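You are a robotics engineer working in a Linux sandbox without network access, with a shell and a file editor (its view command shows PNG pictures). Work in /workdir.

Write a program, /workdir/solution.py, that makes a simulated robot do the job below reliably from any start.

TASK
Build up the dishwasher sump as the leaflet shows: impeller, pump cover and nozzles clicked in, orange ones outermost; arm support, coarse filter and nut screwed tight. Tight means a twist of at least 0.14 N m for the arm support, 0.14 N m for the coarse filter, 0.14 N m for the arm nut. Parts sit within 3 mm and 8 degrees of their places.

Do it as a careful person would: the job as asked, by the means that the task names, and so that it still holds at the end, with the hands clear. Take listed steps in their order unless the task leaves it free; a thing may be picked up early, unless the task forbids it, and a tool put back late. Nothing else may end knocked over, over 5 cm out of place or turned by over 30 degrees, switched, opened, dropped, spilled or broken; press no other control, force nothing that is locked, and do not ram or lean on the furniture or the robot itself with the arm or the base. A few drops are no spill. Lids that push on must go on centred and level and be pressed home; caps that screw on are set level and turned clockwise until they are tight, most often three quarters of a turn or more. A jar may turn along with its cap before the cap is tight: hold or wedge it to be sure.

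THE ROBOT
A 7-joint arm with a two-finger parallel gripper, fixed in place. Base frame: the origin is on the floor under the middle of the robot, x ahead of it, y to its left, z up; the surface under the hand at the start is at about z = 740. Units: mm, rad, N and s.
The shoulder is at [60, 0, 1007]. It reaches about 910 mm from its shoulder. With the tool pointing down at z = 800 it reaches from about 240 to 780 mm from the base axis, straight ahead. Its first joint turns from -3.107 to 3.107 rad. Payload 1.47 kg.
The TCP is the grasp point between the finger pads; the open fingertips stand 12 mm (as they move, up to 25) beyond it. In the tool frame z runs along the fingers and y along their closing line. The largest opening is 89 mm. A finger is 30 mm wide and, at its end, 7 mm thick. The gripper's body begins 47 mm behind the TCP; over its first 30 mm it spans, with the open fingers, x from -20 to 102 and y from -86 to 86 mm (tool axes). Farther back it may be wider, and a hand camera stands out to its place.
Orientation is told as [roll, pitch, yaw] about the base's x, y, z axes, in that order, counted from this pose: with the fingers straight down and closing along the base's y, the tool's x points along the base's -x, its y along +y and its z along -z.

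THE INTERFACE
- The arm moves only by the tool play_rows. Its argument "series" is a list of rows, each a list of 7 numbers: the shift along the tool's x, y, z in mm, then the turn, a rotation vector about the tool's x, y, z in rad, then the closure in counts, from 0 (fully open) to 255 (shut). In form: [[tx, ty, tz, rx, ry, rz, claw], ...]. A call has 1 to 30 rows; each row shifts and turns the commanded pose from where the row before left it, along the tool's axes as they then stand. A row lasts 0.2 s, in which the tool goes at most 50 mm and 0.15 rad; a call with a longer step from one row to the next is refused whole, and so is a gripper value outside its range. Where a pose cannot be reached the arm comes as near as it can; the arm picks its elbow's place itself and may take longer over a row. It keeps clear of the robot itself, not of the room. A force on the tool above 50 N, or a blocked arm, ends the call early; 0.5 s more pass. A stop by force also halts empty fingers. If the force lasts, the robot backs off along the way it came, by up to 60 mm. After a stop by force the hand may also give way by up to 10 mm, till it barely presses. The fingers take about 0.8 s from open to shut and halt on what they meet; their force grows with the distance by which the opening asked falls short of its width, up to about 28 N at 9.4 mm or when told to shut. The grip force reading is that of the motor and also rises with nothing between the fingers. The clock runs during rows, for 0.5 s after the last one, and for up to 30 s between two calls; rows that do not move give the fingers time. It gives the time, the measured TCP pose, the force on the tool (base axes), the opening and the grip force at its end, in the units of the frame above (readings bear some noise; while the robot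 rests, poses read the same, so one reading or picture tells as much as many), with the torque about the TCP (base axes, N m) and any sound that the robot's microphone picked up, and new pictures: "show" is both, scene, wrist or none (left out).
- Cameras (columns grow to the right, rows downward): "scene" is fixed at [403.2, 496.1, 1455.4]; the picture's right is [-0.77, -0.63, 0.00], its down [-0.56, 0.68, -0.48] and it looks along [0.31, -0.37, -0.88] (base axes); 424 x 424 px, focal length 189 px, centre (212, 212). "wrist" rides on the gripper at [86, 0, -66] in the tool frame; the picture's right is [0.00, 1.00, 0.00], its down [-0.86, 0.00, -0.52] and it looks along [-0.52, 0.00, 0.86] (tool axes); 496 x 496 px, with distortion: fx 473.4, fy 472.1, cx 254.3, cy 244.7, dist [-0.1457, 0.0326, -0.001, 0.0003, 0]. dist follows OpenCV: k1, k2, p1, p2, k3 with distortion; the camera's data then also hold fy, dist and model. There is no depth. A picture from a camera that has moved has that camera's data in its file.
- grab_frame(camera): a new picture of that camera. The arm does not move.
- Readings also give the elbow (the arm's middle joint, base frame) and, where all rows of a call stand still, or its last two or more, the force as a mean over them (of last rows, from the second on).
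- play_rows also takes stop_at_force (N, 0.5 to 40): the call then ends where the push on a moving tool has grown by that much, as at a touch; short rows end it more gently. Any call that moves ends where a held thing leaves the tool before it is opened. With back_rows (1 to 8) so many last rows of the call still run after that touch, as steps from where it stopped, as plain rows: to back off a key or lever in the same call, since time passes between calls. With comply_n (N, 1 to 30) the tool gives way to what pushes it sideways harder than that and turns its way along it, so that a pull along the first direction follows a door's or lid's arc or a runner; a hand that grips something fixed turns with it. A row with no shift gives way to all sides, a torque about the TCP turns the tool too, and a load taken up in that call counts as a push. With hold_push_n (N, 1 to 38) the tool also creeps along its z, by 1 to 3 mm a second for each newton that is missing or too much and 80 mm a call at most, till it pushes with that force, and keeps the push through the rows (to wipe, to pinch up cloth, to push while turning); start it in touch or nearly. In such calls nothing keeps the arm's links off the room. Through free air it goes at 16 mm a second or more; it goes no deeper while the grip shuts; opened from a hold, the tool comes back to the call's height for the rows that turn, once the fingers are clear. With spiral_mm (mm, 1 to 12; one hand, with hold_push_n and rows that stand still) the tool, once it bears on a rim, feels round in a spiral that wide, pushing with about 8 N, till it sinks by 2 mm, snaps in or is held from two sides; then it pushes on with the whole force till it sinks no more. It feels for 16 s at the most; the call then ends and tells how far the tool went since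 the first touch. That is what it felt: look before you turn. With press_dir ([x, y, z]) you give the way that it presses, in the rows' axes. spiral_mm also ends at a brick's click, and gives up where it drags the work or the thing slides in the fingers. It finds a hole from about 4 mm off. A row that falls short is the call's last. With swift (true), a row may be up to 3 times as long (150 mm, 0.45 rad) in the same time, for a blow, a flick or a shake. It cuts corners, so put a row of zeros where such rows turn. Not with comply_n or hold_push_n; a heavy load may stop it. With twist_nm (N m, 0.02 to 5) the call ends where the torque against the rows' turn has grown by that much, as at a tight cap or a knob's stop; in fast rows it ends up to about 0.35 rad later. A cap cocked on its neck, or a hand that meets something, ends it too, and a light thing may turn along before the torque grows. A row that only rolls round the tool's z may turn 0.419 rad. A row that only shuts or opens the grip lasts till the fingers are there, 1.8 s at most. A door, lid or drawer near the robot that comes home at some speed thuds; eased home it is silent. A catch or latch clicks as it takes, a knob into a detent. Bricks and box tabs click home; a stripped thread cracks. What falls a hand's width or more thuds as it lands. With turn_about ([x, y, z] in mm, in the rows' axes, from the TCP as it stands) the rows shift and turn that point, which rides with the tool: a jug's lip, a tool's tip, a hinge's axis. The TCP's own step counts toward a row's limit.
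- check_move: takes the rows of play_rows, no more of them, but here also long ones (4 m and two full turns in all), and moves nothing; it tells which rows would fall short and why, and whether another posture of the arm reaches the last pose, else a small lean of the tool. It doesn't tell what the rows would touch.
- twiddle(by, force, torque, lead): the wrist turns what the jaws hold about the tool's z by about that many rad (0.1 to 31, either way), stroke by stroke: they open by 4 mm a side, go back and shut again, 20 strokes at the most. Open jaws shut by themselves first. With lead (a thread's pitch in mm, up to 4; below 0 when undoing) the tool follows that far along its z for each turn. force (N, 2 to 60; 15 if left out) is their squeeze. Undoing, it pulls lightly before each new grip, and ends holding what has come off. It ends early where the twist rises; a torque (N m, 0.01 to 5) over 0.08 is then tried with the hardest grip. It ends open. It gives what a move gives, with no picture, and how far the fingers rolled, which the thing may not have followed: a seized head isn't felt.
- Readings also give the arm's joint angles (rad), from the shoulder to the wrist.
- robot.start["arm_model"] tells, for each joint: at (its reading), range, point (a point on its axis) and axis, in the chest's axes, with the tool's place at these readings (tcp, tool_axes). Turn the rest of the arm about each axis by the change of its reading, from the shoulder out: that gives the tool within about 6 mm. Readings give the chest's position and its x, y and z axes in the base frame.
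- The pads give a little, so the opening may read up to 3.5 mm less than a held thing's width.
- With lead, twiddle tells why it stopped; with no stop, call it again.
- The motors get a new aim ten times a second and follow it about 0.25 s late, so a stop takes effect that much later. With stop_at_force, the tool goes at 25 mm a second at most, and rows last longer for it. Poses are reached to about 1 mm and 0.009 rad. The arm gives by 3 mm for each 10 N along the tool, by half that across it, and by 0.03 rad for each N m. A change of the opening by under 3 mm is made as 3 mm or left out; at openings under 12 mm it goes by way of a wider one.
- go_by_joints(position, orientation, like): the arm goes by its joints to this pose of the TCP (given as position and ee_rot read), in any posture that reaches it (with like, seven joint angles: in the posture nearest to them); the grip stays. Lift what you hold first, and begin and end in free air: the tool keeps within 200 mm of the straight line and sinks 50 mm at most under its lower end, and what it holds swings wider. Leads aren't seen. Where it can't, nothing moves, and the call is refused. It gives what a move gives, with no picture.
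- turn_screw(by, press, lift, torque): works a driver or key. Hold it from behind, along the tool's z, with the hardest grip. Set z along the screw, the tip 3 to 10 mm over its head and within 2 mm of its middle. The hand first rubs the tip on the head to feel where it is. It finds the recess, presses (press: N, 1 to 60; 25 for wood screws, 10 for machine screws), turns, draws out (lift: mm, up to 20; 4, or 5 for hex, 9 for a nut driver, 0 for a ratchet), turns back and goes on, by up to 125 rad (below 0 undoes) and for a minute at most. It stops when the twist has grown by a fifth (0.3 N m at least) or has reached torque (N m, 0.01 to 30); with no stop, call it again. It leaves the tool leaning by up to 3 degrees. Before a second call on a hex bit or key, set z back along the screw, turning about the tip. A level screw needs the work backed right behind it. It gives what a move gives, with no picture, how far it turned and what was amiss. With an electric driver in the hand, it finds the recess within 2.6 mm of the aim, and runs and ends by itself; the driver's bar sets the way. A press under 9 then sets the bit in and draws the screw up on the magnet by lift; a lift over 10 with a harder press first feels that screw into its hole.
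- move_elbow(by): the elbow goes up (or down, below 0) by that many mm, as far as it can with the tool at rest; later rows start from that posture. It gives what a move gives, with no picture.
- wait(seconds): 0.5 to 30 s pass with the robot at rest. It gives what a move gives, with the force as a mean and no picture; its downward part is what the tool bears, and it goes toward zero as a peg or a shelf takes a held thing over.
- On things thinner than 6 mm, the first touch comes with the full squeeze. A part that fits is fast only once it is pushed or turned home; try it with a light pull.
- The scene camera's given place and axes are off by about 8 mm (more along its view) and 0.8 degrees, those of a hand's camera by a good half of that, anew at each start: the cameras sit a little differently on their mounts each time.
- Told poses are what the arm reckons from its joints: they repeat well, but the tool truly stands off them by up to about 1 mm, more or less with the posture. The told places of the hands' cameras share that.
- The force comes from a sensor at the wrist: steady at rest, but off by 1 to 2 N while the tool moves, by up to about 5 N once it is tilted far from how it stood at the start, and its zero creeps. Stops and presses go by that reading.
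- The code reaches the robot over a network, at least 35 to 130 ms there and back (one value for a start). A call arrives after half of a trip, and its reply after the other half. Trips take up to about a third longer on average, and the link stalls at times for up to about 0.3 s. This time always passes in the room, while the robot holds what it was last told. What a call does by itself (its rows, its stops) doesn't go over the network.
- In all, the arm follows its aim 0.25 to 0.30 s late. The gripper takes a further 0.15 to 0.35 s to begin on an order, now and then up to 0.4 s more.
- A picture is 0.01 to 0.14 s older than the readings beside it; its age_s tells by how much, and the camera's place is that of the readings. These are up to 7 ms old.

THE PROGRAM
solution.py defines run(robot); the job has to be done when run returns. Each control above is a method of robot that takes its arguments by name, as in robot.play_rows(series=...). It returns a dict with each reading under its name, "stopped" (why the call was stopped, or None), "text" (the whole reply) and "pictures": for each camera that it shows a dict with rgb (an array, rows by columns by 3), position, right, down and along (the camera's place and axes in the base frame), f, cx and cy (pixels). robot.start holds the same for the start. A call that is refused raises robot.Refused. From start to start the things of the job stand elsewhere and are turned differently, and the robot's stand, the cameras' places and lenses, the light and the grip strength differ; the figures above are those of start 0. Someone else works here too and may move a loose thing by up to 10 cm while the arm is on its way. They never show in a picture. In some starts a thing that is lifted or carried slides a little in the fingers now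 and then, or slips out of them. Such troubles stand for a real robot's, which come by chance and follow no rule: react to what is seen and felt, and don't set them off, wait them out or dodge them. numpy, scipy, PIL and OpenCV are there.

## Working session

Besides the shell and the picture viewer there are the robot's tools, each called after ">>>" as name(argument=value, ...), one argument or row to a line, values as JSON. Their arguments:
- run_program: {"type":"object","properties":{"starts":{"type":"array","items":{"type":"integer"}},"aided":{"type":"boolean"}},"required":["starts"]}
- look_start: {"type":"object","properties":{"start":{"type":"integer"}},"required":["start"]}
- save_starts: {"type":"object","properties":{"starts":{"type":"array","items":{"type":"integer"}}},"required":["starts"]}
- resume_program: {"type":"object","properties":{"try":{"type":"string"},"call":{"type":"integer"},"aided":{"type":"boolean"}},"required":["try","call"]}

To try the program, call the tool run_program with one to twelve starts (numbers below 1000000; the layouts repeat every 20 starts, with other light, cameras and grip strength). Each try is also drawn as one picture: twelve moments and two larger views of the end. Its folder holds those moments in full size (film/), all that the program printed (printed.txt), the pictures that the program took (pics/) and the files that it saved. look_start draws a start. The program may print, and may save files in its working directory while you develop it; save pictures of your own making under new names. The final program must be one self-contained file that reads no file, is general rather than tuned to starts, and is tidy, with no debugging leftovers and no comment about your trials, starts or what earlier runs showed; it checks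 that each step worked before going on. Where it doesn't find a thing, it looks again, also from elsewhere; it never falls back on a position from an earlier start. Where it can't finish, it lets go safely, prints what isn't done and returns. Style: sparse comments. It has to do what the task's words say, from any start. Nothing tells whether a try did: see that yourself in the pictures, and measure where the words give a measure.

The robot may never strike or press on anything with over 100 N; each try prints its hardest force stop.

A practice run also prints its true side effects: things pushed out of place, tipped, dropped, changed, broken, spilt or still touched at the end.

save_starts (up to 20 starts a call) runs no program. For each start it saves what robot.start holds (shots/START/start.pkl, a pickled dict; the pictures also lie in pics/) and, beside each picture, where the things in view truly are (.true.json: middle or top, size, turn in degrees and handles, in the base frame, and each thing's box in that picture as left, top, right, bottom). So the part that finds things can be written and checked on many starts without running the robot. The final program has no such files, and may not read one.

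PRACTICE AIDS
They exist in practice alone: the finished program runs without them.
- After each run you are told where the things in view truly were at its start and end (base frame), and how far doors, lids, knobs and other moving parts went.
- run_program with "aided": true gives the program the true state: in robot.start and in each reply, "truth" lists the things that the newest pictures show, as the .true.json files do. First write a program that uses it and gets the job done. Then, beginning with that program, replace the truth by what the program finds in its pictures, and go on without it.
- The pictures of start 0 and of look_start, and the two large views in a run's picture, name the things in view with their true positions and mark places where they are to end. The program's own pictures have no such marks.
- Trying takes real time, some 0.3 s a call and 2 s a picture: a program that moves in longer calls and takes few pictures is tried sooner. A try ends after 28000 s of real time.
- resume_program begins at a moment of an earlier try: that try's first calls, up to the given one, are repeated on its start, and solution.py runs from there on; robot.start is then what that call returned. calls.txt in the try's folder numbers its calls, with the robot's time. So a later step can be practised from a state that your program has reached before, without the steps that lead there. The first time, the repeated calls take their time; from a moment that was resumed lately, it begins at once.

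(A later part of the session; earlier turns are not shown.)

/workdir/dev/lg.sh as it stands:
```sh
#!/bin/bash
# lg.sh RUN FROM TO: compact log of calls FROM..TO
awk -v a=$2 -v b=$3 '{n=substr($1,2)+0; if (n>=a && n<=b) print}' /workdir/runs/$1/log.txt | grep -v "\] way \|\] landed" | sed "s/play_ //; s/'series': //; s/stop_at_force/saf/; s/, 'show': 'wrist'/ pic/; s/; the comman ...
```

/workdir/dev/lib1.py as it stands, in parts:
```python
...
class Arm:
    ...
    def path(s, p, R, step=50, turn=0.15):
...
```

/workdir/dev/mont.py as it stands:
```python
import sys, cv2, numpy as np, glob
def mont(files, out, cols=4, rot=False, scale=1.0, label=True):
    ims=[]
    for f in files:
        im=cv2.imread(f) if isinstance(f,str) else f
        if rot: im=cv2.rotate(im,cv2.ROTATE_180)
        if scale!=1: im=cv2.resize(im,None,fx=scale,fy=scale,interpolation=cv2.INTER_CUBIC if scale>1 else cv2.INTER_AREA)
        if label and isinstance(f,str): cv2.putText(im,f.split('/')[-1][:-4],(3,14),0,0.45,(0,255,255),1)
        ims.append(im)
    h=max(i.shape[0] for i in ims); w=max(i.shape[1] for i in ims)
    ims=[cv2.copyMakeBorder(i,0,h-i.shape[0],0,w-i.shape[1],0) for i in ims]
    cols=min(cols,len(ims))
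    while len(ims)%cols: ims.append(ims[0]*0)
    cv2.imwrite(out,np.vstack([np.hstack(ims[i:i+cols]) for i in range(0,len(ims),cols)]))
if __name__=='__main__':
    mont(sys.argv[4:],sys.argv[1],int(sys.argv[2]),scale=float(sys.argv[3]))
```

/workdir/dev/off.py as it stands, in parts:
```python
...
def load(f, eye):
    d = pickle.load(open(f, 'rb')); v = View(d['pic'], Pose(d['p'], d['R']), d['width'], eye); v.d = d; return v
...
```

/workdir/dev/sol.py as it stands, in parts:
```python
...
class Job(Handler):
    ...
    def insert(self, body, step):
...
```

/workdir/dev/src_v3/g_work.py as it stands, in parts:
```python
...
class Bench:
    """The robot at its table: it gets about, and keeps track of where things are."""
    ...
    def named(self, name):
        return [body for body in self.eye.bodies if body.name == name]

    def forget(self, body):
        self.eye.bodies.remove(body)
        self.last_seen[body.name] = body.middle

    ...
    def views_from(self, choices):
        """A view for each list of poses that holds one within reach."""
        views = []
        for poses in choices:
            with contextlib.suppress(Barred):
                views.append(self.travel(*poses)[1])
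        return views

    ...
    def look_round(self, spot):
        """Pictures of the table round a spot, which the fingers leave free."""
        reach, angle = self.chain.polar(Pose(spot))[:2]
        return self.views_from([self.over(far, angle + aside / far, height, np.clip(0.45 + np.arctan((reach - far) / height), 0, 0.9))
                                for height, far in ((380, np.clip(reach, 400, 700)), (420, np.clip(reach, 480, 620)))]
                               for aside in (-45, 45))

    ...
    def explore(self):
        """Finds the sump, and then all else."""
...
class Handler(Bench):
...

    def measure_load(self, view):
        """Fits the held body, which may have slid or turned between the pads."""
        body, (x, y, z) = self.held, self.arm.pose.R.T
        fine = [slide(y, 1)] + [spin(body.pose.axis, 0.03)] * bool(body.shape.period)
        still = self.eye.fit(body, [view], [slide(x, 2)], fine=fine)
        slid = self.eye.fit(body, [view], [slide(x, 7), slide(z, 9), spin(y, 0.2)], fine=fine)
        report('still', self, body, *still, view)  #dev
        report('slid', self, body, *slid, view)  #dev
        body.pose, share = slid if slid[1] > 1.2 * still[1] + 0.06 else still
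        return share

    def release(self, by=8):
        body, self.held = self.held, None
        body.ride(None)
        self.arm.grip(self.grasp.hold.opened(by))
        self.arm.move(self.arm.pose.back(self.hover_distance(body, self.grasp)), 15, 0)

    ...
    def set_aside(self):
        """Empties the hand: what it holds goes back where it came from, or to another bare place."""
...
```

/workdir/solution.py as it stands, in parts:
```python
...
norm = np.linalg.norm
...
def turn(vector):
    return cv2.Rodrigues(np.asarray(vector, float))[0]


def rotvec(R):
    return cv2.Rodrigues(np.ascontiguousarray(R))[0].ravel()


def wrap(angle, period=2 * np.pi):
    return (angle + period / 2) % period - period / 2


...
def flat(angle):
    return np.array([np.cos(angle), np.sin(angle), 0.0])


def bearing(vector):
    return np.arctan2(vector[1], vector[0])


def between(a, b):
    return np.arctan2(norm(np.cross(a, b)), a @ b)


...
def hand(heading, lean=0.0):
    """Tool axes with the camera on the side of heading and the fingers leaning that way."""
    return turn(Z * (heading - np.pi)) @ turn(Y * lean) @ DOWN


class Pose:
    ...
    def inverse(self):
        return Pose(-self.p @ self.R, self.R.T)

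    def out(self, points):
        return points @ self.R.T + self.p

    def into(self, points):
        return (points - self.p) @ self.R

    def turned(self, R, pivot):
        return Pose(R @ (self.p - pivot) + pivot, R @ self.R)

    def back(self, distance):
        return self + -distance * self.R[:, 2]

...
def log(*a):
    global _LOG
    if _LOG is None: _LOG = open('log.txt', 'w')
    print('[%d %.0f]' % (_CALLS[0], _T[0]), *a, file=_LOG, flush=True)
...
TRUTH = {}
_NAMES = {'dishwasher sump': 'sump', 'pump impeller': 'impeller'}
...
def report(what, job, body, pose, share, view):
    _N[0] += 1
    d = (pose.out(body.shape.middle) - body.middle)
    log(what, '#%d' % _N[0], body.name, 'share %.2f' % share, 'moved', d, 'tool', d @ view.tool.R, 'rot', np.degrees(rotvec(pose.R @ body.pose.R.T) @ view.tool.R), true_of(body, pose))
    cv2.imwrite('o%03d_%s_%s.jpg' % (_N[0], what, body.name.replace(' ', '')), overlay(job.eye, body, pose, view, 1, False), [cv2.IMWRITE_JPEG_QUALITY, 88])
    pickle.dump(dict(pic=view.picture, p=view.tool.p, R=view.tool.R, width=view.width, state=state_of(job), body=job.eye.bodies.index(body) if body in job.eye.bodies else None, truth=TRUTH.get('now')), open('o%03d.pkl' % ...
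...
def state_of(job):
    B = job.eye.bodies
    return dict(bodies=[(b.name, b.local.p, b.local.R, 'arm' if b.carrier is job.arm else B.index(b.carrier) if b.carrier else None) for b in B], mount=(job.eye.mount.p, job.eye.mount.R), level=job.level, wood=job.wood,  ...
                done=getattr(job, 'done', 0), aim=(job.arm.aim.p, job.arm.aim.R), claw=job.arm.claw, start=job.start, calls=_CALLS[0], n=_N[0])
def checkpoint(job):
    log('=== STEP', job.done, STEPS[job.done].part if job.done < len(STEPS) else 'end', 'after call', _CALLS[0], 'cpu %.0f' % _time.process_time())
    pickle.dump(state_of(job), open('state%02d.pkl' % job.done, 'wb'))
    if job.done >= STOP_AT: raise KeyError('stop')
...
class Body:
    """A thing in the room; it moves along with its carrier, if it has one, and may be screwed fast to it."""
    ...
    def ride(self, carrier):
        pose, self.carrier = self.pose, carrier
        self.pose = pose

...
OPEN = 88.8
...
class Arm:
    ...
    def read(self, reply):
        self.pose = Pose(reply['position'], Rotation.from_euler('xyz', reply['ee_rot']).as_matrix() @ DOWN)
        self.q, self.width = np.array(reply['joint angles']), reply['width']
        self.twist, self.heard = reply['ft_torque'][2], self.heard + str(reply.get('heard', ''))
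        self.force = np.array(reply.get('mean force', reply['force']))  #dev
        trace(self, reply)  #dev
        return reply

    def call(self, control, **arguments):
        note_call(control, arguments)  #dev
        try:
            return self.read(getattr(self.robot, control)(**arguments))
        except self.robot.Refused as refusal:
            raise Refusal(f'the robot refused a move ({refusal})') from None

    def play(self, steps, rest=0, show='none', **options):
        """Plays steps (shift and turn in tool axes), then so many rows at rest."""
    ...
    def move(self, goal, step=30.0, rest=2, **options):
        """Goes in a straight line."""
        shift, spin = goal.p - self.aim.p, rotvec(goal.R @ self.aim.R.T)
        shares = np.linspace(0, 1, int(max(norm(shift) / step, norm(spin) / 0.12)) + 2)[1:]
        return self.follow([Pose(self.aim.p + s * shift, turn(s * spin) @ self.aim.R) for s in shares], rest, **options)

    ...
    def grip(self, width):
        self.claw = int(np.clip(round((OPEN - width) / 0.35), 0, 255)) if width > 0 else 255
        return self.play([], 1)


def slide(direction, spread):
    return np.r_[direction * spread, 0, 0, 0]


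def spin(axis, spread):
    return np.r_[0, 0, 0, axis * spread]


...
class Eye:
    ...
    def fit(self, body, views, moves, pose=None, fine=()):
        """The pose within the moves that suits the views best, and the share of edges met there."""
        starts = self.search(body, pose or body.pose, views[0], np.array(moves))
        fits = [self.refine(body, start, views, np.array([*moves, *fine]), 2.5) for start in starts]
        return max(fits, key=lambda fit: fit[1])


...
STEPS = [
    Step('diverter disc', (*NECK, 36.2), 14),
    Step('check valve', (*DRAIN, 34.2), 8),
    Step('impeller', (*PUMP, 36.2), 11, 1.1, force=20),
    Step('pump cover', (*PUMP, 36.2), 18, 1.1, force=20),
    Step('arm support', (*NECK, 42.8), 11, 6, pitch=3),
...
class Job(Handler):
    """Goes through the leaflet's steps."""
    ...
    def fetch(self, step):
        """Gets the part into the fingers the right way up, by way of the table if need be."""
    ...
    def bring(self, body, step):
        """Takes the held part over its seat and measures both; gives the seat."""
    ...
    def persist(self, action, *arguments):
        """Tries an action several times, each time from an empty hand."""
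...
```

View /workdir/tmp/m.png

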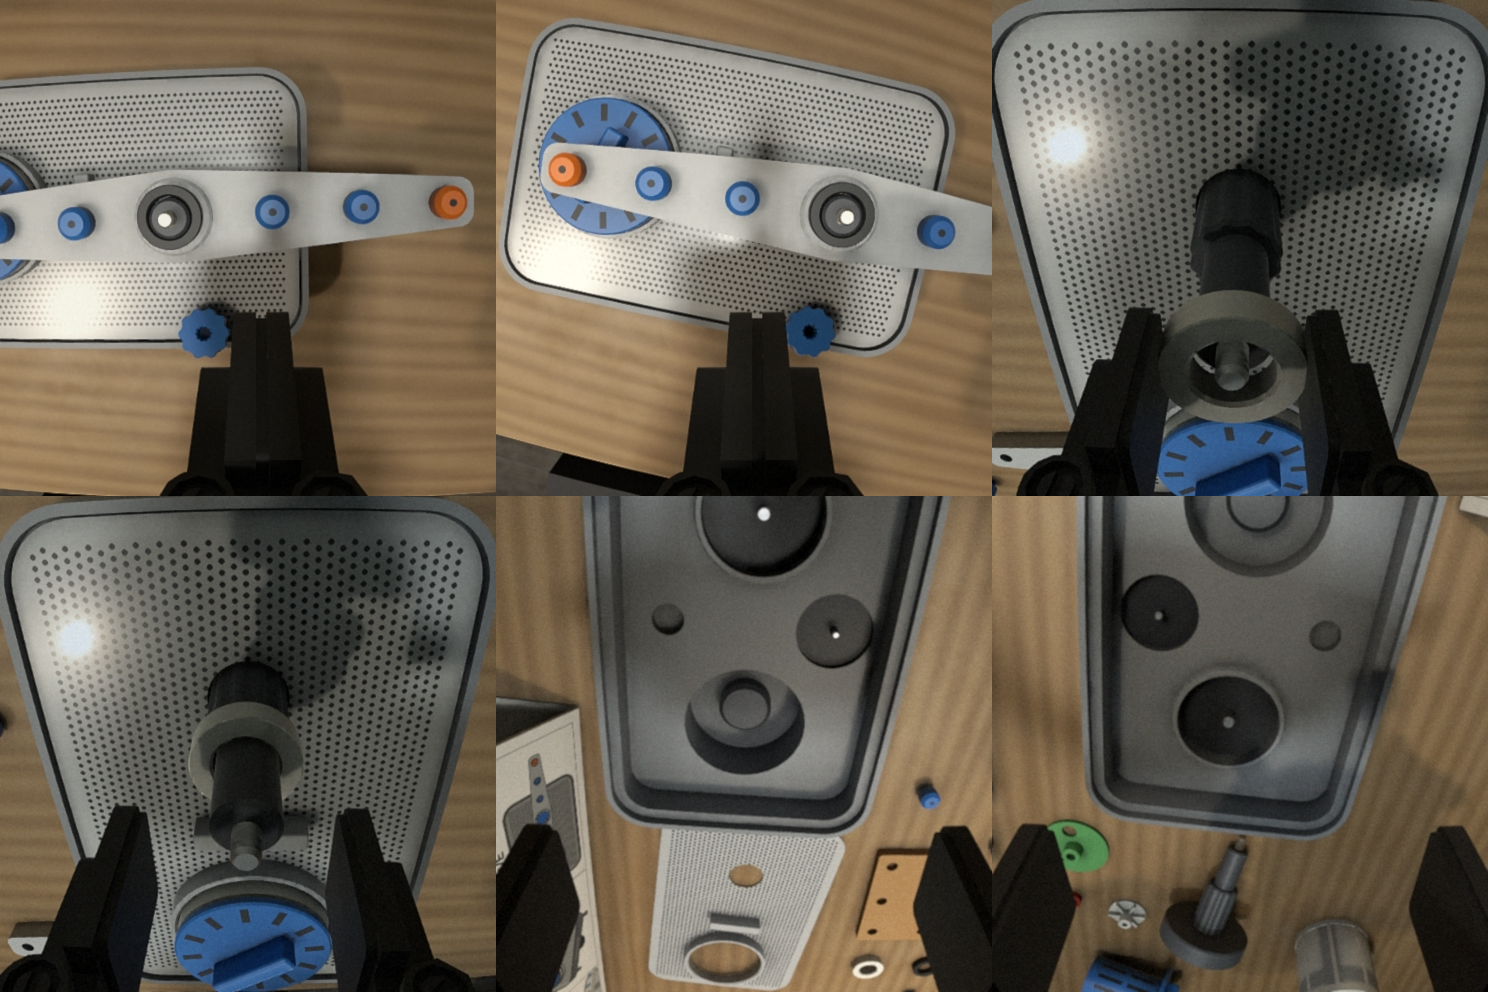

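```bash
cd /workdir/dev && python3 - <<'E'
p='src/g_work.py'; s=open(p).read()
a=s.index("    def measure_load(self, view):"); b=s.index("    def release(self, by=8):")
s=s[:a]+'''    def measure_load(self, view):
        """Fits the held body, which may have slid or turned between the pads; a small change is the likelier one."""
        body, (x, y, z) = self.held, self.arm.pose.R.T
        fine = [slide(y, 1)] + [spin(body.pose.axis, 0.03)] * bool(body.shape.period)
        tip = spin(y, 0.2) + slide(np.cross(y, body.middle - self.arm.pose.back(-15).p), 0.2)
        fits = []
        for moves in [slide(x, 2)], [slide(z, 9), tip], [slide(x, 7), slide(z, 9), spin(y, 0.2)]:
            pose, share = self.eye.fit(body, [view], moves, fine=fine)
            report(('still', 'sunk', 'slid')[len(fits)], self, body, pose, share, view)  #dev
            shift = np.abs((pose.out(body.shape.middle) - body.middle) @ self.arm.pose.R)
            change = shift @ [0.03 if self.grasp.lean else 0.07, 0, 0.02] + 0.6 * between(pose.axis, body.pose.axis)
            fits.append((share - change, pose))
        log('load', [round(fit[0], 2) for fit in fits])  #dev
        body.pose = max(fits, key=lambda fit: fit[0])[1]

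'''+s[b:]
open(p,'w').write(s)
E
grep -n "measure_load" src/*.py mock.py; cat build.py; cat > x_drop.py <<'E'
KIND = 1
class Dropped(Exception): pass
def _drop_rows(arm, poses, k, width):
    steps = [a.inverse() @ b for a, b in zip([arm.aim, *poses], poses)]
    claw = int(np.clip(round((OPEN - width) / 0.35), 0, 255))
    rows = [[*map(float, np.r_[s.p, rotvec(s.R)]), claw if i >= k else arm.claw] for i, s in enumerate(steps)]
    for first in range(0, len(rows), 30): arm.call('play_rows', series=rows[first:first + 30], show='none')
    arm.claw = claw; arm.aim = arm.pose; arm.play([], 4)
def _dump(job, name, views, info):
    pickle.dump(dict(views=[dict(pic=v.picture, p=v.tool.p, R=v.tool.R, width=v.width, truth=v.truth) for v in views], state=state_of(job), **info), open(name, 'wb'))
_look = Bench.look
def look(self, reply=None):
    v = _look(self, reply); v.truth = TRUTH.get('now'); return v
Bench.look = look
def drop_step(job, step, rng):
    body = job.fetch(step); arm = job.arm
    mode = rng.choice(['travel', 'hover'], p=[0.45, 0.55]); width = job.grasp.hold.width + 9
    if mode == 'travel':
        def follow(poses, rest=2, **o):
            del arm.follow
            k = max(0, len(poses) - int(rng.integers(3, 7))); log('drop at', k, len(poses))
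            _drop_rows(arm, poses[:k + 4], k, width); raise Dropped
        arm.follow = follow
        try: job.bring(body, step)
        except Dropped: pass
    else:
        seat = job.bring(body, step); goal = seat @ body.local.inverse() + Z * (step.travel + 6)
        _drop_rows(arm, [Pose(arm.aim.p + s * (goal.p - arm.aim.p), arm.aim.R) for s in (0.5, 1)], 0, width)
    last = body.pose; body.ride(None); job.forget(body); job.held = None; job.last_seen.clear()
    arm.move(arm.pose + Z * 60); arm.grip(OPEN)
    sump = job.sump; way = bearing(sump.middle - job.chain.base)
    spot = job.chain.base + flat(way) * min(norm((sump.middle - job.chain.base)[:2]), 590) + Z * job.level
    views = job.views_from([Pose(spot + Z * 260, hand(way + a))] for a in (2.4, 0.8, -0.8, -2.4)) + job.look_round(last.p)
    _dump(job, 'd%02d.pkl' % job.done, views, dict(name=body.name, last=(last.p, last.R), mode=mode))
    c = [t for v in views for t in v.truth or [] if _NAMES.get(t['name'], t['name']) == body.name and not any(norm(b.middle - t['centre']) < 5 for b in job.named(body.name))]
    if c:
        t = c[0]; log('DROP', body.name, mode, 'from', sump.pose.into(last.p), 'to', sump.pose.into(np.array(t['centre'])), 'tilt', t['tilt'], 'seat', step.seat, arm.heard)
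        b = Body(body.name, Pose()); b.pose = Pose(np.array(t['centre']) - b.shape.middle, last.R); job.eye.bodies.append(b); b.ride(Body('leaflet', Pose()) if 0 else sump)
    else: log('DROP', body.name, mode, 'unseen')
def work(self):
    rng = np.random.default_rng(int(abs(self.arm.pose.p).sum() * 10))
    self.explore()
    plan = {1: 'dddddd', 2: '----ssdddd', 3: '----sd', 5: '----ssssssddd---dd'}[KIND]
    for i, what in enumerate(plan):
        self.done = i; checkpoint(self)
        if what == 's': self.persist(self.carry_out, STEPS[i])
        if what == 'd':
            if KIND == 1 and i == 5: break
            try:
                if STEPS[i].base == 'spray arm':
                    b = self.named('spray arm')[0]; b.pose = b.pose.turned(turn(Z * np.pi * round(wrap(self.sump.pose.yaw - b.pose.yaw) / np.pi)), b.middle)
                self.set_aside(); drop_step(self, STEPS[i], rng)
            except Trouble as t: log('TROUBLE', t); self.arm.__dict__.pop('follow', None)
Job.work = work
E
sed -i "s/plan = {1: 'dddddd', 2: '----ssdddd', 3: '----sd', 5: '----ssssssddd---dd'}/plan = {1: 'ddddd', 2: '----ssdddd', 3: '----sd', 5: '----ssssssdddddddd'}/; /if KIND == 1 and i == 5/d" x_drop.py
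sed -i "s/if STEPS\[i\].base == 'spray arm':/if STEPS[i].base == 'spray arm':\n                    STEPS[i] = STEPS[i]._replace(seat=(-abs(STEPS[i].seat[0]), 0, 9))/" x_drop.py
cd .. && python3 dev/build.py dev/x_drop.py PROBE=False KIND=5 && tail -5 solution.py && grep -n "^KIND" solution.py
```

```text
src/g_work.py:233:    def measure_load(self, view):
src/g_work.py:259:        self.measure_load(view)
src/h_job.py:111:            self.measure_load(view)
mock.py:24:    def measure_load(s, v): return 1
import sys, glob, re, base64, os
def source(final=False, extra=None, state=None, sets=()):
    parts = [open(f).read().rstrip('\n') for f in sorted(glob.glob('/workdir/dev/src/*.py'))]
    if not final: parts.insert(1, open('/workdir/dev/hooks.py').read())
    if extra: parts.append(open(extra).read())
    if state: parts.append('RESUME = %r' % base64.b64encode(open(state, 'rb').read()))
    parts += list(sets)
    s = '\n\n\n'.join(parts) + '\n'
    if final: s = ''.join(l for l in s.splitlines(True) if not l.rstrip().endswith('#dev'))
    return s
if __name__ == '__main__':
    a = sys.argv[1:]; final = '--final' in a
    extra = next((x for x in a if x.endswith('.py')), None); state = next((x for x in a if x.endswith('.pkl')), None)
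    open('/workdir/solution.py', 'w').write(source(final, extra, state, [x for x in a if '=' in x]))
    compile(open('/workdir/solution.py').read(), 'solution.py', 'exec')
    if state:
        import pickle; print('resume at call', pickle.load(open(state, 'rb'))['calls'])

PROBE=False


KIND=5
1771:KIND = 1
1831:KIND=5
```

>>> run_program(
  starts=[100,102,103],
  aided=true,
)

```text
start 100: the program ran to its end; ended at 749 s after 292 calls; force stops 0; side effects: none; picture: runs/023_start100/film.png
truly, at the start (base frame, mm): dishwasher sump middle [550.0, -7.0, 776.0], turned -88.0 degrees; diverter disc middle [748.0, -82.0, 748.0], turned -129.0 degrees; filter screen middle [578.0, 409.0, 748.0], turned 97.0 degrees; fine filter middle [672.0, -260.0, 783.0], turned 63.0 degrees; bearing ring middle [406.0, 478.0, 745.0], turned 11.0 degrees; spray arm middle [385.0, 100.0, 750.0], turned -90.0 degrees; pump cover middle [392.0, -369.0, 752.0], turned -138.0 degrees; arm support middle [507.0, -322.0, 765.0], turned 175.0 degrees; coarse filter middle [386.0, -209.0, 774.0], turned -144.0 degrees; blue nozzle middle [486.0, 167.0, 749.0], turned -113.0 degrees; blue nozzle middle [617.0, 189.0, 749.0], turned 56.0 degrees; arm nut middle [535.0, 612.0, 748.0], turned -34.0 degrees; nozzle holder middle [398.0, 365.0, 745.0], turned -90.0 degrees
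truly, at the end (base frame, mm): dishwasher sump middle [550.0, -7.0, 776.0], turned -88.0 degrees; check valve middle [331.0, -47.0, 752.0], turned 54.0 degrees; diverter disc middle [748.0, -82.0, 748.0], turned -129.0 degrees; filter screen middle [550.0, -7.0, 814.0], turned -88.0 degrees; spray arm middle [552.0, -72.0, 866.0], turned 93.0 degrees; thrust washer middle [552.0, -72.0, 880.0], turned -51.0 degrees; pump impeller middle [497.0, -232.0, 749.0], turned -127.0 degrees; pump cover middle [392.0, -369.0, 752.0], turned -138.0 degrees; arm support middle [552.0, -72.0, 839.0], turned 42.0 degrees; coarse filter middle [547.0, 63.0, 799.0], turned -37.0 degrees; blue nozzle middle [536.0, 34.0, 879.0], turned -176.0 degrees; blue nozzle middle [660.0, 133.0, 751.0], turned 26.0 degrees; blue nozzle middle [511.0, -137.0, 817.0], turned -65.0 degrees; arm nut middle [554.0, 54.0, 877.0], turned 5.0 degrees

start 102: the program ran to its end; ended at 829 s after 327 calls; force stops 0; side effects: none; picture: runs/023_start102/film.png
truly, at the start (base frame, mm): dishwasher sump middle [428.0, 386.0, 776.0], turned -51.0 degrees; diverter disc middle [502.0, 184.0, 748.0], turned -45.0 degrees; filter screen middle [92.0, 711.0, 748.0], turned 136.0 degrees; fine filter middle [668.0, 211.0, 783.0], turned -101.0 degrees; bearing ring middle [-6.0, 450.0, 745.0], turned -113.0 degrees; spray arm middle [272.0, 259.0, 750.0], turned 120.0 degrees; pump impeller middle [418.0, 60.0, 749.0], turned 145.0 degrees; pump cover middle [503.0, -1.0, 752.0], turned -150.0 degrees; arm support middle [662.0, -39.0, 765.0], turned -16.0 degrees; coarse filter middle [594.0, 107.0, 774.0], turned 14.0 degrees; orange nozzle middle [214.0, 478.0, 749.0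], turned -99.0 degrees; blue nozzle middle [182.0, 532.0, 749.0], turned -21.0 degrees; blue nozzle middle [238.0, 567.0, 749.0], turned 153.0 degrees; blue nozzle middle [274.0, 488.0, 749.0], turned -139.0 degrees; blue nozzle middle [331.0, 592.0, 749.0], turned -163.0 degrees; orange nozzle middle [310.0, 518.0, 749.0], turned 157.0 degrees
truly, at the end (base frame, mm): dishwasher sump middle [428.0, 386.0, 776.0], turned -50.0 degrees; check valve middle [766.0, 177.0, 752.0], turned 6.0 degrees; diverter disc middle [502.0, 184.0, 748.0], turned -45.0 degrees; filter screen middle [428.0, 386.0, 814.0], turned -51.0 degrees; fine filter middle [383.0, 439.0, 787.0], turned -62.0 degrees; spray arm middle [469.0, 335.0, 867.0], turned 130.0 degrees; thrust washer middle [469.0, 335.0, 881.0], turned -32.0 degrees; pump impeller middle [418.0, 60.0, 749.0], turned 145.0 degrees; arm support middle [470.0, 335.0, 839.0], turned 115.0 degrees; coarse filter middle [384.0, 440.0, 799.0], turned -178.0 degrees; blue nozzle middle [458.0, 247.0, 818.0], turned 127.0 degrees; blue nozzle middle [437.0, 455.0, 817.0], turned -117.0 degrees; blue nozzle middle [257.0, 207.0, 749.0], turned 159.0 degrees; blue nozzle middle [382.0, 385.0, 818.0], turned 40.0 degrees; orange nozzle middle [227.0, 388.0, 749.0], turned -71.0 degrees; arm nut middle [382.0, 456.0, 874.0], turned 137.0 degrees

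start 103: the program ran to its end; ended at 783 s after 317 calls; force stops 0; side effects: ds jet3 on the floor; picture: runs/023_start103/film.png
truly, at the start (base frame, mm): dishwasher sump middle [613.0, 159.0, 776.0], turned 92.0 degrees; diverter disc middle [466.0, 20.0, 748.0], turned 176.0 degrees; filter screen middle [585.0, 459.0, 748.0], turned -91.0 degrees; fine filter middle [738.0, -85.0, 783.0], turned 90.0 degrees; bearing ring middle [434.0, 540.0, 745.0], turned -79.0 degrees; spray arm middle [371.0, 161.0, 750.0], turned -90.0 degrees; thrust washer middle [367.0, 537.0, 744.0], turned 173.0 degrees; pump impeller middle [316.0, -79.0, 749.0], turned 133.0 degrees; pump cover middle [758.0, -242.0, 752.0], turned -57.0 degrees; arm support middle [423.0, -115.0, 765.0], turned -131.0 degrees; coarse filter middle [471.0, -350.0, 774.0], turned -160.0 degrees; orange nozzle middle [319.0, 425.0, 749.0], turned -30.0 degrees; blue nozzle middle [315.0, 252.0, 749.0], turned 163.0 degrees; blue nozzle middle [436.0, 604.0, 749.0], turned -160.0 degrees; blue nozzle middle [459.0, 223.0, 749.0], turned 145.0 degrees; blue nozzle middle [461.0, 678.0, 749.0], turned -28.0 degrees
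truly, at the end (base frame, mm): dishwasher sump middle [613.0, 159.0, 776.0], turned 92.0 degrees; diverter disc middle [466.0, 20.0, 748.0], turned 176.0 degrees; filter screen middle [613.0, 158.0, 814.0], turned 92.0 degrees; fine filter middle [614.0, 89.0, 787.0], turned 92.0 degrees; spray arm middle [610.0, 223.0, 866.0], turned -88.0 degrees; thrust washer middle [610.0, 223.0, 880.0], turned -143.0 degrees; pump impeller middle [316.0, -79.0, 749.0], turned 133.0 degrees; arm support middle [610.0, 224.0, 839.0], turned -64.0 degrees; coarse filter middle [615.0, 89.0, 799.0], turned 148.0 degrees; blue nozzle middle [466.0, 106.0, 749.0], turned 58.0 degrees; blue nozzle middle [411.0, 232.0, 749.0], turned -15.0 degrees; arm nut middle [616.0, 270.0, 881.0], turned -173.0 degrees; sump leaflet middle [847.0, 298.0, 873.0], turned -93.0 degrees; nozzle holder middle [398.0, 415.0, 745.0], turned -90.0 degrees
```

```bash
cd /workdir && grep -h "DROP\|TROUBLE" runs/023_start*/log.txt | cut -c1-200
```

```text
[182 478] DROP blue nozzle travel from [ 14.49  -0.49 156.  ] to [-42.09 -10.1  142.8 ] tilt 0 seat (-50, 0, 9) 
[198 519] DROP blue nozzle travel from [-29.7   -0.29 156.8 ] to [128.66 -43.33  77.8 ] tilt 90 seat (-95, 0, 9) thud
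[215 561] DROP orange nozzle hover from [-75.47  -0.03 139.12] to [ 18.86 -96.84   9.8 ] tilt 90 seat (-140, 0, 9) thud
[221 579] TROUBLE there is no way to take the blue nozzle
[221 579] TROUBLE there is no way to take the blue nozzle
[248 644] DROP orange nozzle travel from [-75.38   0.14 158.1 ] to [-145.94  -40.01    9.8 ] tilt 90 seat (-140, 0, 9) thudthud
[265 687] DROP thrust washer hover from [ 64.6   -0.72 163.1 ] to [ 64.36  -0.2  140.8 ] tilt 0 seat (65, 0, 136) thudthud
[292 748] DROP arm nut travel from [ 34.62   3.58 183.  ] to [-60.44   7.11 137.8 ] tilt 2 seat (65, 0, 144.3) thudthud
[208 534] DROP blue nozzle hover from [ 15.15   0.39 138.22] to [  29.31 -247.73    8.55] tilt 180 seat (-50, 0, 9) thud, thud
[225 576] DROP blue nozzle hover from [-31.07   0.83 138.32] to [-29.31 -37.56  77.55] tilt 90 seat (-95, 0, 9) thud, thud
[242 620] DROP orange nozzle hover from [-75.53   1.95 139.93] to [-130.31 -155.16    8.55] tilt 90 seat (-140, 0, 9) thud, thudthud
[259 661] DROP blue nozzle hover from [ 14.75   0.31 138.9 ] to [ 27.17   5.28 140.55] tilt 90 seat (-50, 0, 9) thud, thudthud
[276 701] DROP blue nozzle hover from [-30.22   0.   137.73] to [125.65 -66.26  77.55] tilt 90 seat (-95, 0, 9) thud, thudthud
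[292 740] DROP orange nozzle travel unseen
[311 789] DROP thrust washer hover from [ 63.75   0.19 162.6 ] to [ 66.2   -1.46 139.55] tilt 0 seat (65, 0, 136) thud, thudthud
[327 829] DROP arm nut travel from [ 27.53   5.32 181.8 ] to [-83.15   7.37 133.55] tilt 3 seat (65, 0, 144.3) thud, thudthud
[184 466] DROP blue nozzle hover unseen
[204 513] DROP blue nozzle travel from [-30.4   -1.01 158.4 ] to [-191.47  123.8     8.81] tilt 90 seat (-95, 0, 9) thudthud, thudthud
[221 554] DROP orange nozzle hover from [-75.03   0.02 138.93] to [-121.39  -55.86   77.81] tilt 180 seat (-140, 0, 9) thudthud, thudthud
[238 599] DROP blue nozzle hover from [ 14.05   0.19 138.39] to [-47.49 149.42   8.81] tilt 58 seat (-50, 0, 9) thudthud, thudthud
[267 663] DROP blue nozzle travel from [-30.11  -0.15 157.1 ] to [ 80.48 199.66   8.81] tilt 90 seat (-95, 0, 9) thudthud, thudthudthud
[284 705] DROP orange nozzle hover from [-75.08   0.24 138.57] to [-76.45   0.49 138.81] tilt 74 seat (-140, 0, 9) thudthud, thudthudthud
[301 746] DROP thrust washer hover from [ 64.18  -0.65 163.2 ] to [ 64.61   0.36 139.81] tilt 0 seat (65, 0, 136) thudthud, thudthudthud
[317 783] DROP arm nut travel from [ 64.77   0.12 181.6 ] to [110.34  -7.46 140.81] tilt 180 seat (65, 0, 144.3) thudthud, thudthudthud
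```

```bash
cd /workdir && ls runs/023_start100/d*.pkl; python3 - <<'E'
import sys; sys.path.insert(0,'/workdir/dev')
import cv2, glob, pickle
from mont import mont
ims=[]
for r in sorted(glob.glob('runs/023_*')):
    d=pickle.load(open(sorted(glob.glob(r+'/d*.pkl'))[-1],'rb'))
    ims+=[v['pic']['rgb'][...,::-1].copy() for v in d['views'][:3:2]]
mont(ims,'/workdir/tmp/m.png',3)
E
```

```text
runs/023_start100/d10.pkl
runs/023_start100/d11.pkl
runs/023_start100/d12.pkl
runs/023_start100/d15.pkl
runs/023_start100/d16.pkl
runs/023_start100/d17.pkl
```

View /workdir/tmp/m.png

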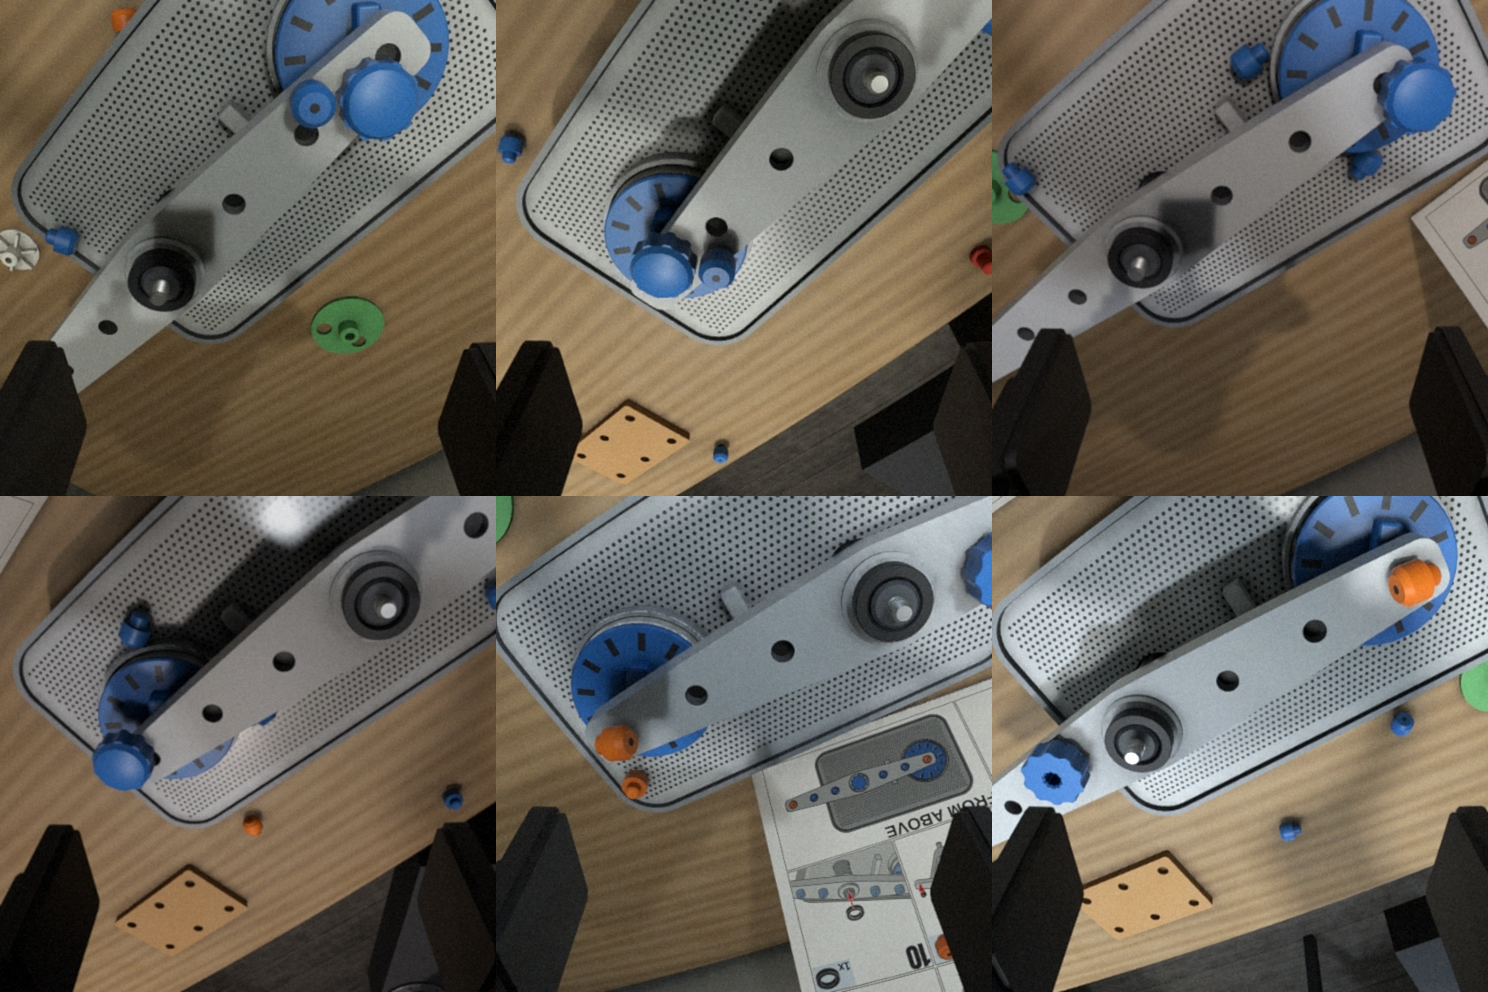

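```bash
cd /workdir && dev/lg.sh 023_start100 215 222 200; python3 dev/build.py dev/x_drop.py PROBE=False KIND=1
```

```text
[215 561] . {4 pic} p [488.4, 102.5, 1022.5] F [0.4 0.2 0.7] T [0.04, 0.09, 0.04] w 88.7 
[215 561] DROP orange nozzle hover from [-75.47 -0.03 139.12] to [ 18.86 -96.84 9.8 ] tilt 90 seat (-140, 0, 9) thud
[215 561] === STEP 13 blue nozzle after call 215 cpu 56
[215 561] route blue nozzle [616.29 189.34 748.85] Hold(width=17, low=9.5, high=16, across=None) 0.0 1.5936030873528648 None
[216 563] . {1} p [488.7, 102.1, 1022.6] F [ 0.6 -0.2 0.4] T [0.01, 0.12, 0.04] w 31.1 
[217 565] . {9 pic} p [615.1, 189.4, 818.7] F [ 0.7 -0.1 0.3] T [0.02, 0.04, 0.01] w 31.1 
[217 565] measure #55 blue nozzle share 0.29 tool [-4.33 6.22 1.3 ] rot [ -27.41 -110.65 -109.54] ERR [-41.46 50.51 -3.48] tilt 90.0/133.0 yaw 148.8/25.0
[218 568] . {9 pic} p [580.6, 134.0, 1022.7] F [ 0.2 -0.2 0.8] T [-0.01, 0.1, 0.02] w 31.1 
[219 570] . {4 pic} p [553.5, 211.9, 1022.6] F [ 0.4 -0.1 0.6] T [0.06, 0.1, 0.06] w 31.1 
[219 570] search blue nozzle None [616.29 189.34 748.85] [659.7 132.61 748.85]
[219 570] route blue nozzle [659.7 132.61 748.85] Hold(width=17, low=9.5, high=16, across=None) 20.0 3.2337627010032204 [511.47 204.66 739.2 ]
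[220 574] . {1} p [553.5, 211.9, 1022.6] F [ 0.5 -0.5 0.5] T [0.06, 0.1, 0.06] w 23.9 
[221 579] . {21 pic} p [664.5, 154.4, 812.6] F [ 0.3 -0.1 0.5] T [0.08, 0.01, 0.02] w 23.9 
[221 579] measure #56 blue nozzle share 0.31 tool [-1.33 0.17 0.93] rot [-100.7 -24.98 13.12] ERR [-0.22 0.56 -3.48] tilt 90.0/130.0 yaw -60.2/26.0
[221 579] TROUBLE there is no way to take the blue nozzle
[221 579] === STEP 14 blue nozzle after call 221 cpu 62
[221 579] TROUBLE there is no way to take the blue nozzle
[221 579] === STEP 15 orange nozzle after call 221 cpu 63
[221 579] route orange nozzle [454.44 603.21 748.85] Hold(width=17, low=9.5, high=16, across=None) 10.0 1.6306872914007136 [371.47 504.66 739.2 ]
[222 586] . {1} p [664.4, 154.5, 812.6] F [ 0.2 -0.2 0.6] T [0.09, 0.02, 0.01] w 31.1 
```

>>> run_program(
  starts=[106,110,111,112],
  aided=true,
)

```text
start 106: the program ran to its end; ended at 410 s after 166 calls; force stops 0; side effects: none; picture: runs/024_start106/film.png
truly, at the start (base frame, mm): dishwasher sump middle [580.0, 2.0, 776.0], turned -92.0 degrees; check valve middle [411.0, -292.0, 752.0], turned 175.0 degrees; diverter disc middle [365.0, -388.0, 748.0], turned -61.0 degrees; filter screen middle [570.0, 310.0, 748.0], turned -90.0 degrees; fine filter middle [666.0, -439.0, 783.0], turned 163.0 degrees; spray arm middle [412.0, -61.0, 750.0], turned -94.0 degrees; pump impeller middle [519.0, -458.0, 749.0], turned 173.0 degrees; pump cover middle [766.0, -307.0, 752.0], turned -144.0 degrees; arm support middle [593.0, -220.0, 765.0], turned -164.0 degrees; coarse filter middle [480.0, -325.0, 791.0], turned -91.0 degrees; orange nozzle middle [348.0, 79.0, 749.0], turned -48.0 degrees
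truly, at the end (base frame, mm): dishwasher sump middle [580.0, 2.0, 776.0], turned -92.0 degrees; check valve middle [631.0, 8.0, 788.0], turned -9.0 degrees; filter screen middle [570.0, 310.0, 748.0], turned -90.0 degrees; fine filter middle [666.0, -439.0, 783.0], turned 163.0 degrees; spray arm middle [412.0, -61.0, 750.0], turned -94.0 degrees; pump impeller middle [527.0, 17.0, 794.0], turned -135.0 degrees; pump cover middle [380.0, -404.0, 752.0], turned -23.0 degrees; arm support middle [578.0, -63.0, 845.0], turned -14.0 degrees; coarse filter middle [480.0, -325.0, 791.0], turned -91.0 degrees; orange nozzle middle [348.0, 79.0, 749.0], turned -48.0 degrees; nozzle holder middle [398.0, 265.0, 745.0], turned -90.0 degrees

start 110: the program ran to its end; ended at 449 s after 192 calls; force stops 0; side effects: none; picture: runs/024_start110/film.png
truly, at the start (base frame, mm): dishwasher sump middle [592.0, 61.0, 776.0], turned -88.0 degrees; check valve middle [685.0, -418.0, 752.0], turned -42.0 degrees; diverter disc middle [443.0, -296.0, 748.0], turned -77.0 degrees; filter screen middle [620.0, 360.0, 748.0], turned -90.0 degrees; fine filter middle [574.0, -385.0, 783.0], turned 24.0 degrees; bearing ring middle [404.0, 574.0, 745.0], turned -76.0 degrees; spray arm middle [446.0, 35.0, 750.0], turned -87.0 degrees; thrust washer middle [440.0, 474.0, 744.0], turned 90.0 degrees; pump impeller middle [508.0, -170.0, 749.0], turned -90.0 degrees; pump cover middle [428.0, -418.0, 752.0], turned -79.0 degrees; arm support middle [776.0, -192.0, 765.0], turned -63.0 degrees; coarse filter middle [637.0, -250.0, 774.0], turned -24.0 degrees; arm nut middle [367.0, 321.0, 748.0], turned 124.0 degrees
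truly, at the end (base frame, mm): dishwasher sump middle [592.0, 61.0, 776.0], turned -88.0 degrees; check valve middle [641.0, 64.0, 788.0], turned 47.0 degrees; filter screen middle [620.0, 360.0, 748.0], turned -90.0 degrees; fine filter middle [574.0, -385.0, 783.0], turned 24.0 degrees; bearing ring middle [404.0, 574.0, 745.0], turned -76.0 degrees; spray arm middle [446.0, 35.0, 750.0], turned -87.0 degrees; thrust washer middle [440.0, 474.0, 744.0], turned 90.0 degrees; pump impeller middle [540.0, 20.0, 791.0], turned -106.0 degrees; pump cover middle [437.0, -323.0, 752.0], turned -119.0 degrees; arm support middle [594.0, -4.0, 845.0], turned 0.0 degrees; coarse filter middle [637.0, -250.0, 774.0], turned -24.0 degrees; orange nozzle middle [739.0, 96.0, 749.0], turned -71.0 degrees; blue nozzle middle [377.0, 100.0, 749.0], turned 156.0 degrees; arm nut middle [367.0, 321.0, 748.0], turned 124.0 degrees; nozzle holder middle [448.0, 315.0, 745.0], turned -90.0 degrees

start 111: the program ran to its end; ended at 368 s after 126 calls; force stops 0; side effects: none; picture: runs/024_start111/film.png
truly, at the start (base frame, mm): dishwasher sump middle [505.0, 96.0, 776.0], turned -91.0 degrees; check valve middle [332.0, -307.0, 752.0], turned -7.0 degrees; diverter disc middle [403.0, -117.0, 748.0], turned -45.0 degrees; filter screen middle [490.0, 418.0, 748.0], turned -95.0 degrees; fine filter middle [648.0, -275.0, 783.0], turned 119.0 degrees; bearing ring middle [215.0, 443.0, 745.0], turned -69.0 degrees; spray arm middle [332.0, 123.0, 750.0], turned -97.0 degrees; pump impeller middle [260.0, -293.0, 749.0], turned 100.0 degrees; pump cover middle [302.0, -181.0, 752.0], turned -115.0 degrees; arm support middle [672.0, -116.0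, 765.0], turned 4.0 degrees; coarse filter middle [426.0, -271.0, 774.0], turned -58.0 degrees; orange nozzle middle [233.0, 562.0, 749.0], turned 71.0 degrees; blue nozzle middle [365.0, 383.0, 749.0], turned -160.0 degrees; arm nut middle [287.0, 519.0, 748.0], turned 130.0 degrees; nozzle holder middle [298.0, 365.0, 745.0], turned -90.0 degrees
truly, at the end (base frame, mm): dishwasher sump middle [505.0, 96.0, 776.0], turned -91.0 degrees; check valve middle [550.0, 92.0, 788.0], turned 130.0 degrees; diverter disc middle [495.0, 0.0, 803.0], turned -78.0 degrees; filter screen middle [490.0, 418.0, 748.0], turned -95.0 degrees; fine filter middle [648.0, -275.0, 783.0], turned 119.0 degrees; spray arm middle [332.0, 123.0, 750.0], turned -97.0 degrees; pump cover middle [455.0, 97.0, 790.0], turned -114.0 degrees; arm support middle [501.0, 38.0, 852.0], turned 37.0 degrees; coarse filter middle [426.0, -271.0, 774.0], turned -58.0 degrees; blue nozzle middle [238.0, 9.0, 749.0], turned 38.0 degrees; blue nozzle middle [223.0, 92.0, 749.0], turned 68.0 degrees; sump leaflet middle [729.0, 195.0, 873.0], turned -94.0 degrees; nozzle holder middle [298.0, 365.0, 745.0], turned -90.0 degrees

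start 112: the program ran to its end; ended at 355 s after 137 calls; force stops 0; side effects: ds support is still touched; picture: runs/024_start112/film.png
truly, at the start (base frame, mm): dishwasher sump middle [616.0, -4.0, 776.0], turned -90.0 degrees; check valve middle [790.0, -326.0, 752.0], turned -25.0 degrees; diverter disc middle [626.0, -409.0, 748.0], turned 61.0 degrees; filter screen middle [696.0, 297.0, 748.0], turned 87.0 degrees; fine filter middle [454.0, -507.0, 783.0], turned 171.0 degrees; bearing ring middle [447.0, 417.0, 745.0], turned 20.0 degrees; spray arm middle [485.0, 0.0, 750.0], turned -90.0 degrees; thrust washer middle [425.0, 54.0, 744.0], turned -16.0 degrees; pump impeller middle [633.0, -190.0, 749.0], turned -49.0 degrees; pump cover middle [467.0, -278.0, 752.0], turned -13.0 degrees; arm support middle [629.0, -289.0, 765.0], turned 12.0 degrees; coarse filter middle [807.0, -123.0, 774.0], turned -166.0 degrees; arm nut middle [526.0, 540.0, 748.0], turned -132.0 degrees
truly, at the end (base frame, mm): dishwasher sump middle [616.0, -4.0, 776.0], turned -90.0 degrees; diverter disc middle [618.0, -69.0, 798.0], turned -84.0 degrees; filter screen middle [696.0, 297.0, 748.0], turned 87.0 degrees; fine filter middle [454.0, -507.0, 783.0], turned 171.0 degrees; bearing ring middle [447.0, 417.0, 745.0], turned 20.0 degrees; spray arm middle [485.0, 0.0, 750.0], turned -90.0 degrees; pump cover middle [566.0, -4.0, 790.0], turned 42.0 degrees; arm support middle [549.0, -271.0, 799.0], turned -136.0 degrees; coarse filter middle [807.0, -123.0, 774.0], turned -166.0 degrees; arm nut middle [526.0, 540.0, 748.0], turned -132.0 degrees
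```

```bash
cd /workdir && grep -h "DROP\|TROUBLE" runs/024_start*/log.txt | cut -c1-150; python3 dev/build.py dev/x_drop.py PROBE=False KIND=2
```

```text
[38 137] DROP diverter disc hover from [65.53  0.29 56.73] to [64.23  0.62 43.76] tilt 0 seat (65, 0, 36.2) 
[55 184] DROP check valve travel from [-0.08 53.83 67.2 ] to [-7.23 50.59 47.76] tilt 55 seat (0, 52, 34.2) 
[71 224] DROP impeller travel from [  0.29 -50.33  71.6 ] to [-13.25 -53.62  53.76] tilt 10 seat (0, -50, 36.2) 
[137 336] TROUBLE the pump cover could not be taken up
[166 410] DROP arm support hover from [66.05  0.94 59.79] to [ 65.39  -0.46 104.76] tilt 0 seat (65, 0, 42.8) 
[38 136] DROP diverter disc hover from [66.11  0.18 56.41] to [63.98  0.98 44.4 ] tilt 0 seat (65, 0, 36.2) 
[68 203] DROP check valve hover from [ 0.79 52.4  48.19] to [-1.16 50.09 48.4 ] tilt 27 seat (0, 52, 34.2) 
[84 241] DROP impeller travel from [  0.72 -50.44  71.2 ] to [ 37.75 -49.19  51.4 ] tilt 0 seat (0, -50, 36.2) 
[153 356] TROUBLE the pump cover could not be taken up
[191 449] DROP arm support travel from [64.81  0.69 77.2 ] to [ 65.33   0.97 105.4 ] tilt 0 seat (65, 0, 42.8) 
[36 134] DROP diverter disc travel from [ 65.68  -0.22 105.2 ] to [96.59 -7.62 62.91] tilt 21 seat (65, 0, 36.2) 
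[53 183] DROP check valve hover from [-0.29 52.73 48.39] to [ 3.61 45.15 47.91] tilt 55 seat (0, 52, 34.2) 
[69 226] DROP impeller travel from [  0.82 -49.48  71.5 ] to [  1.11 -49.95  45.91] tilt 0 seat (0, -50, 36.2) 
[86 268] DROP pump cover hover from [ -0.39 -50.35  61.19] to [  0.71 -50.11  49.91] tilt 0 seat (0, -50, 36.2) 
[126 368] DROP arm support travel from [64.99 -0.78 79.2 ] to [ 58.47  -2.56 111.91] tilt 9 seat (65, 0, 42.8) 
[53 168] DROP diverter disc hover from [64.99  0.46 56.86] to [65.63  1.77 57.97] tilt 0 seat (65, 0, 36.2) 
[83 231] DROP check valve hover from [ 0.43 51.83 48.17] to [ 5.51 52.84 47.97] tilt 44 seat (0, 52, 34.2) 
[99 271] DROP impeller travel from [ -0.66 -50.56  71.9 ] to [  0.62 -50.17  45.97] tilt 0 seat (0, -50, 36.2) 
[116 312] DROP pump cover hover from [  0.51 -50.36  61.33] to [  0.69 -50.19  49.97] tilt 0 seat (0, -50, 36.2) 
[136 355] TROUBLE a move was stopped in row 3: the held thing left the tool; the commanded pose is now the measured one
```

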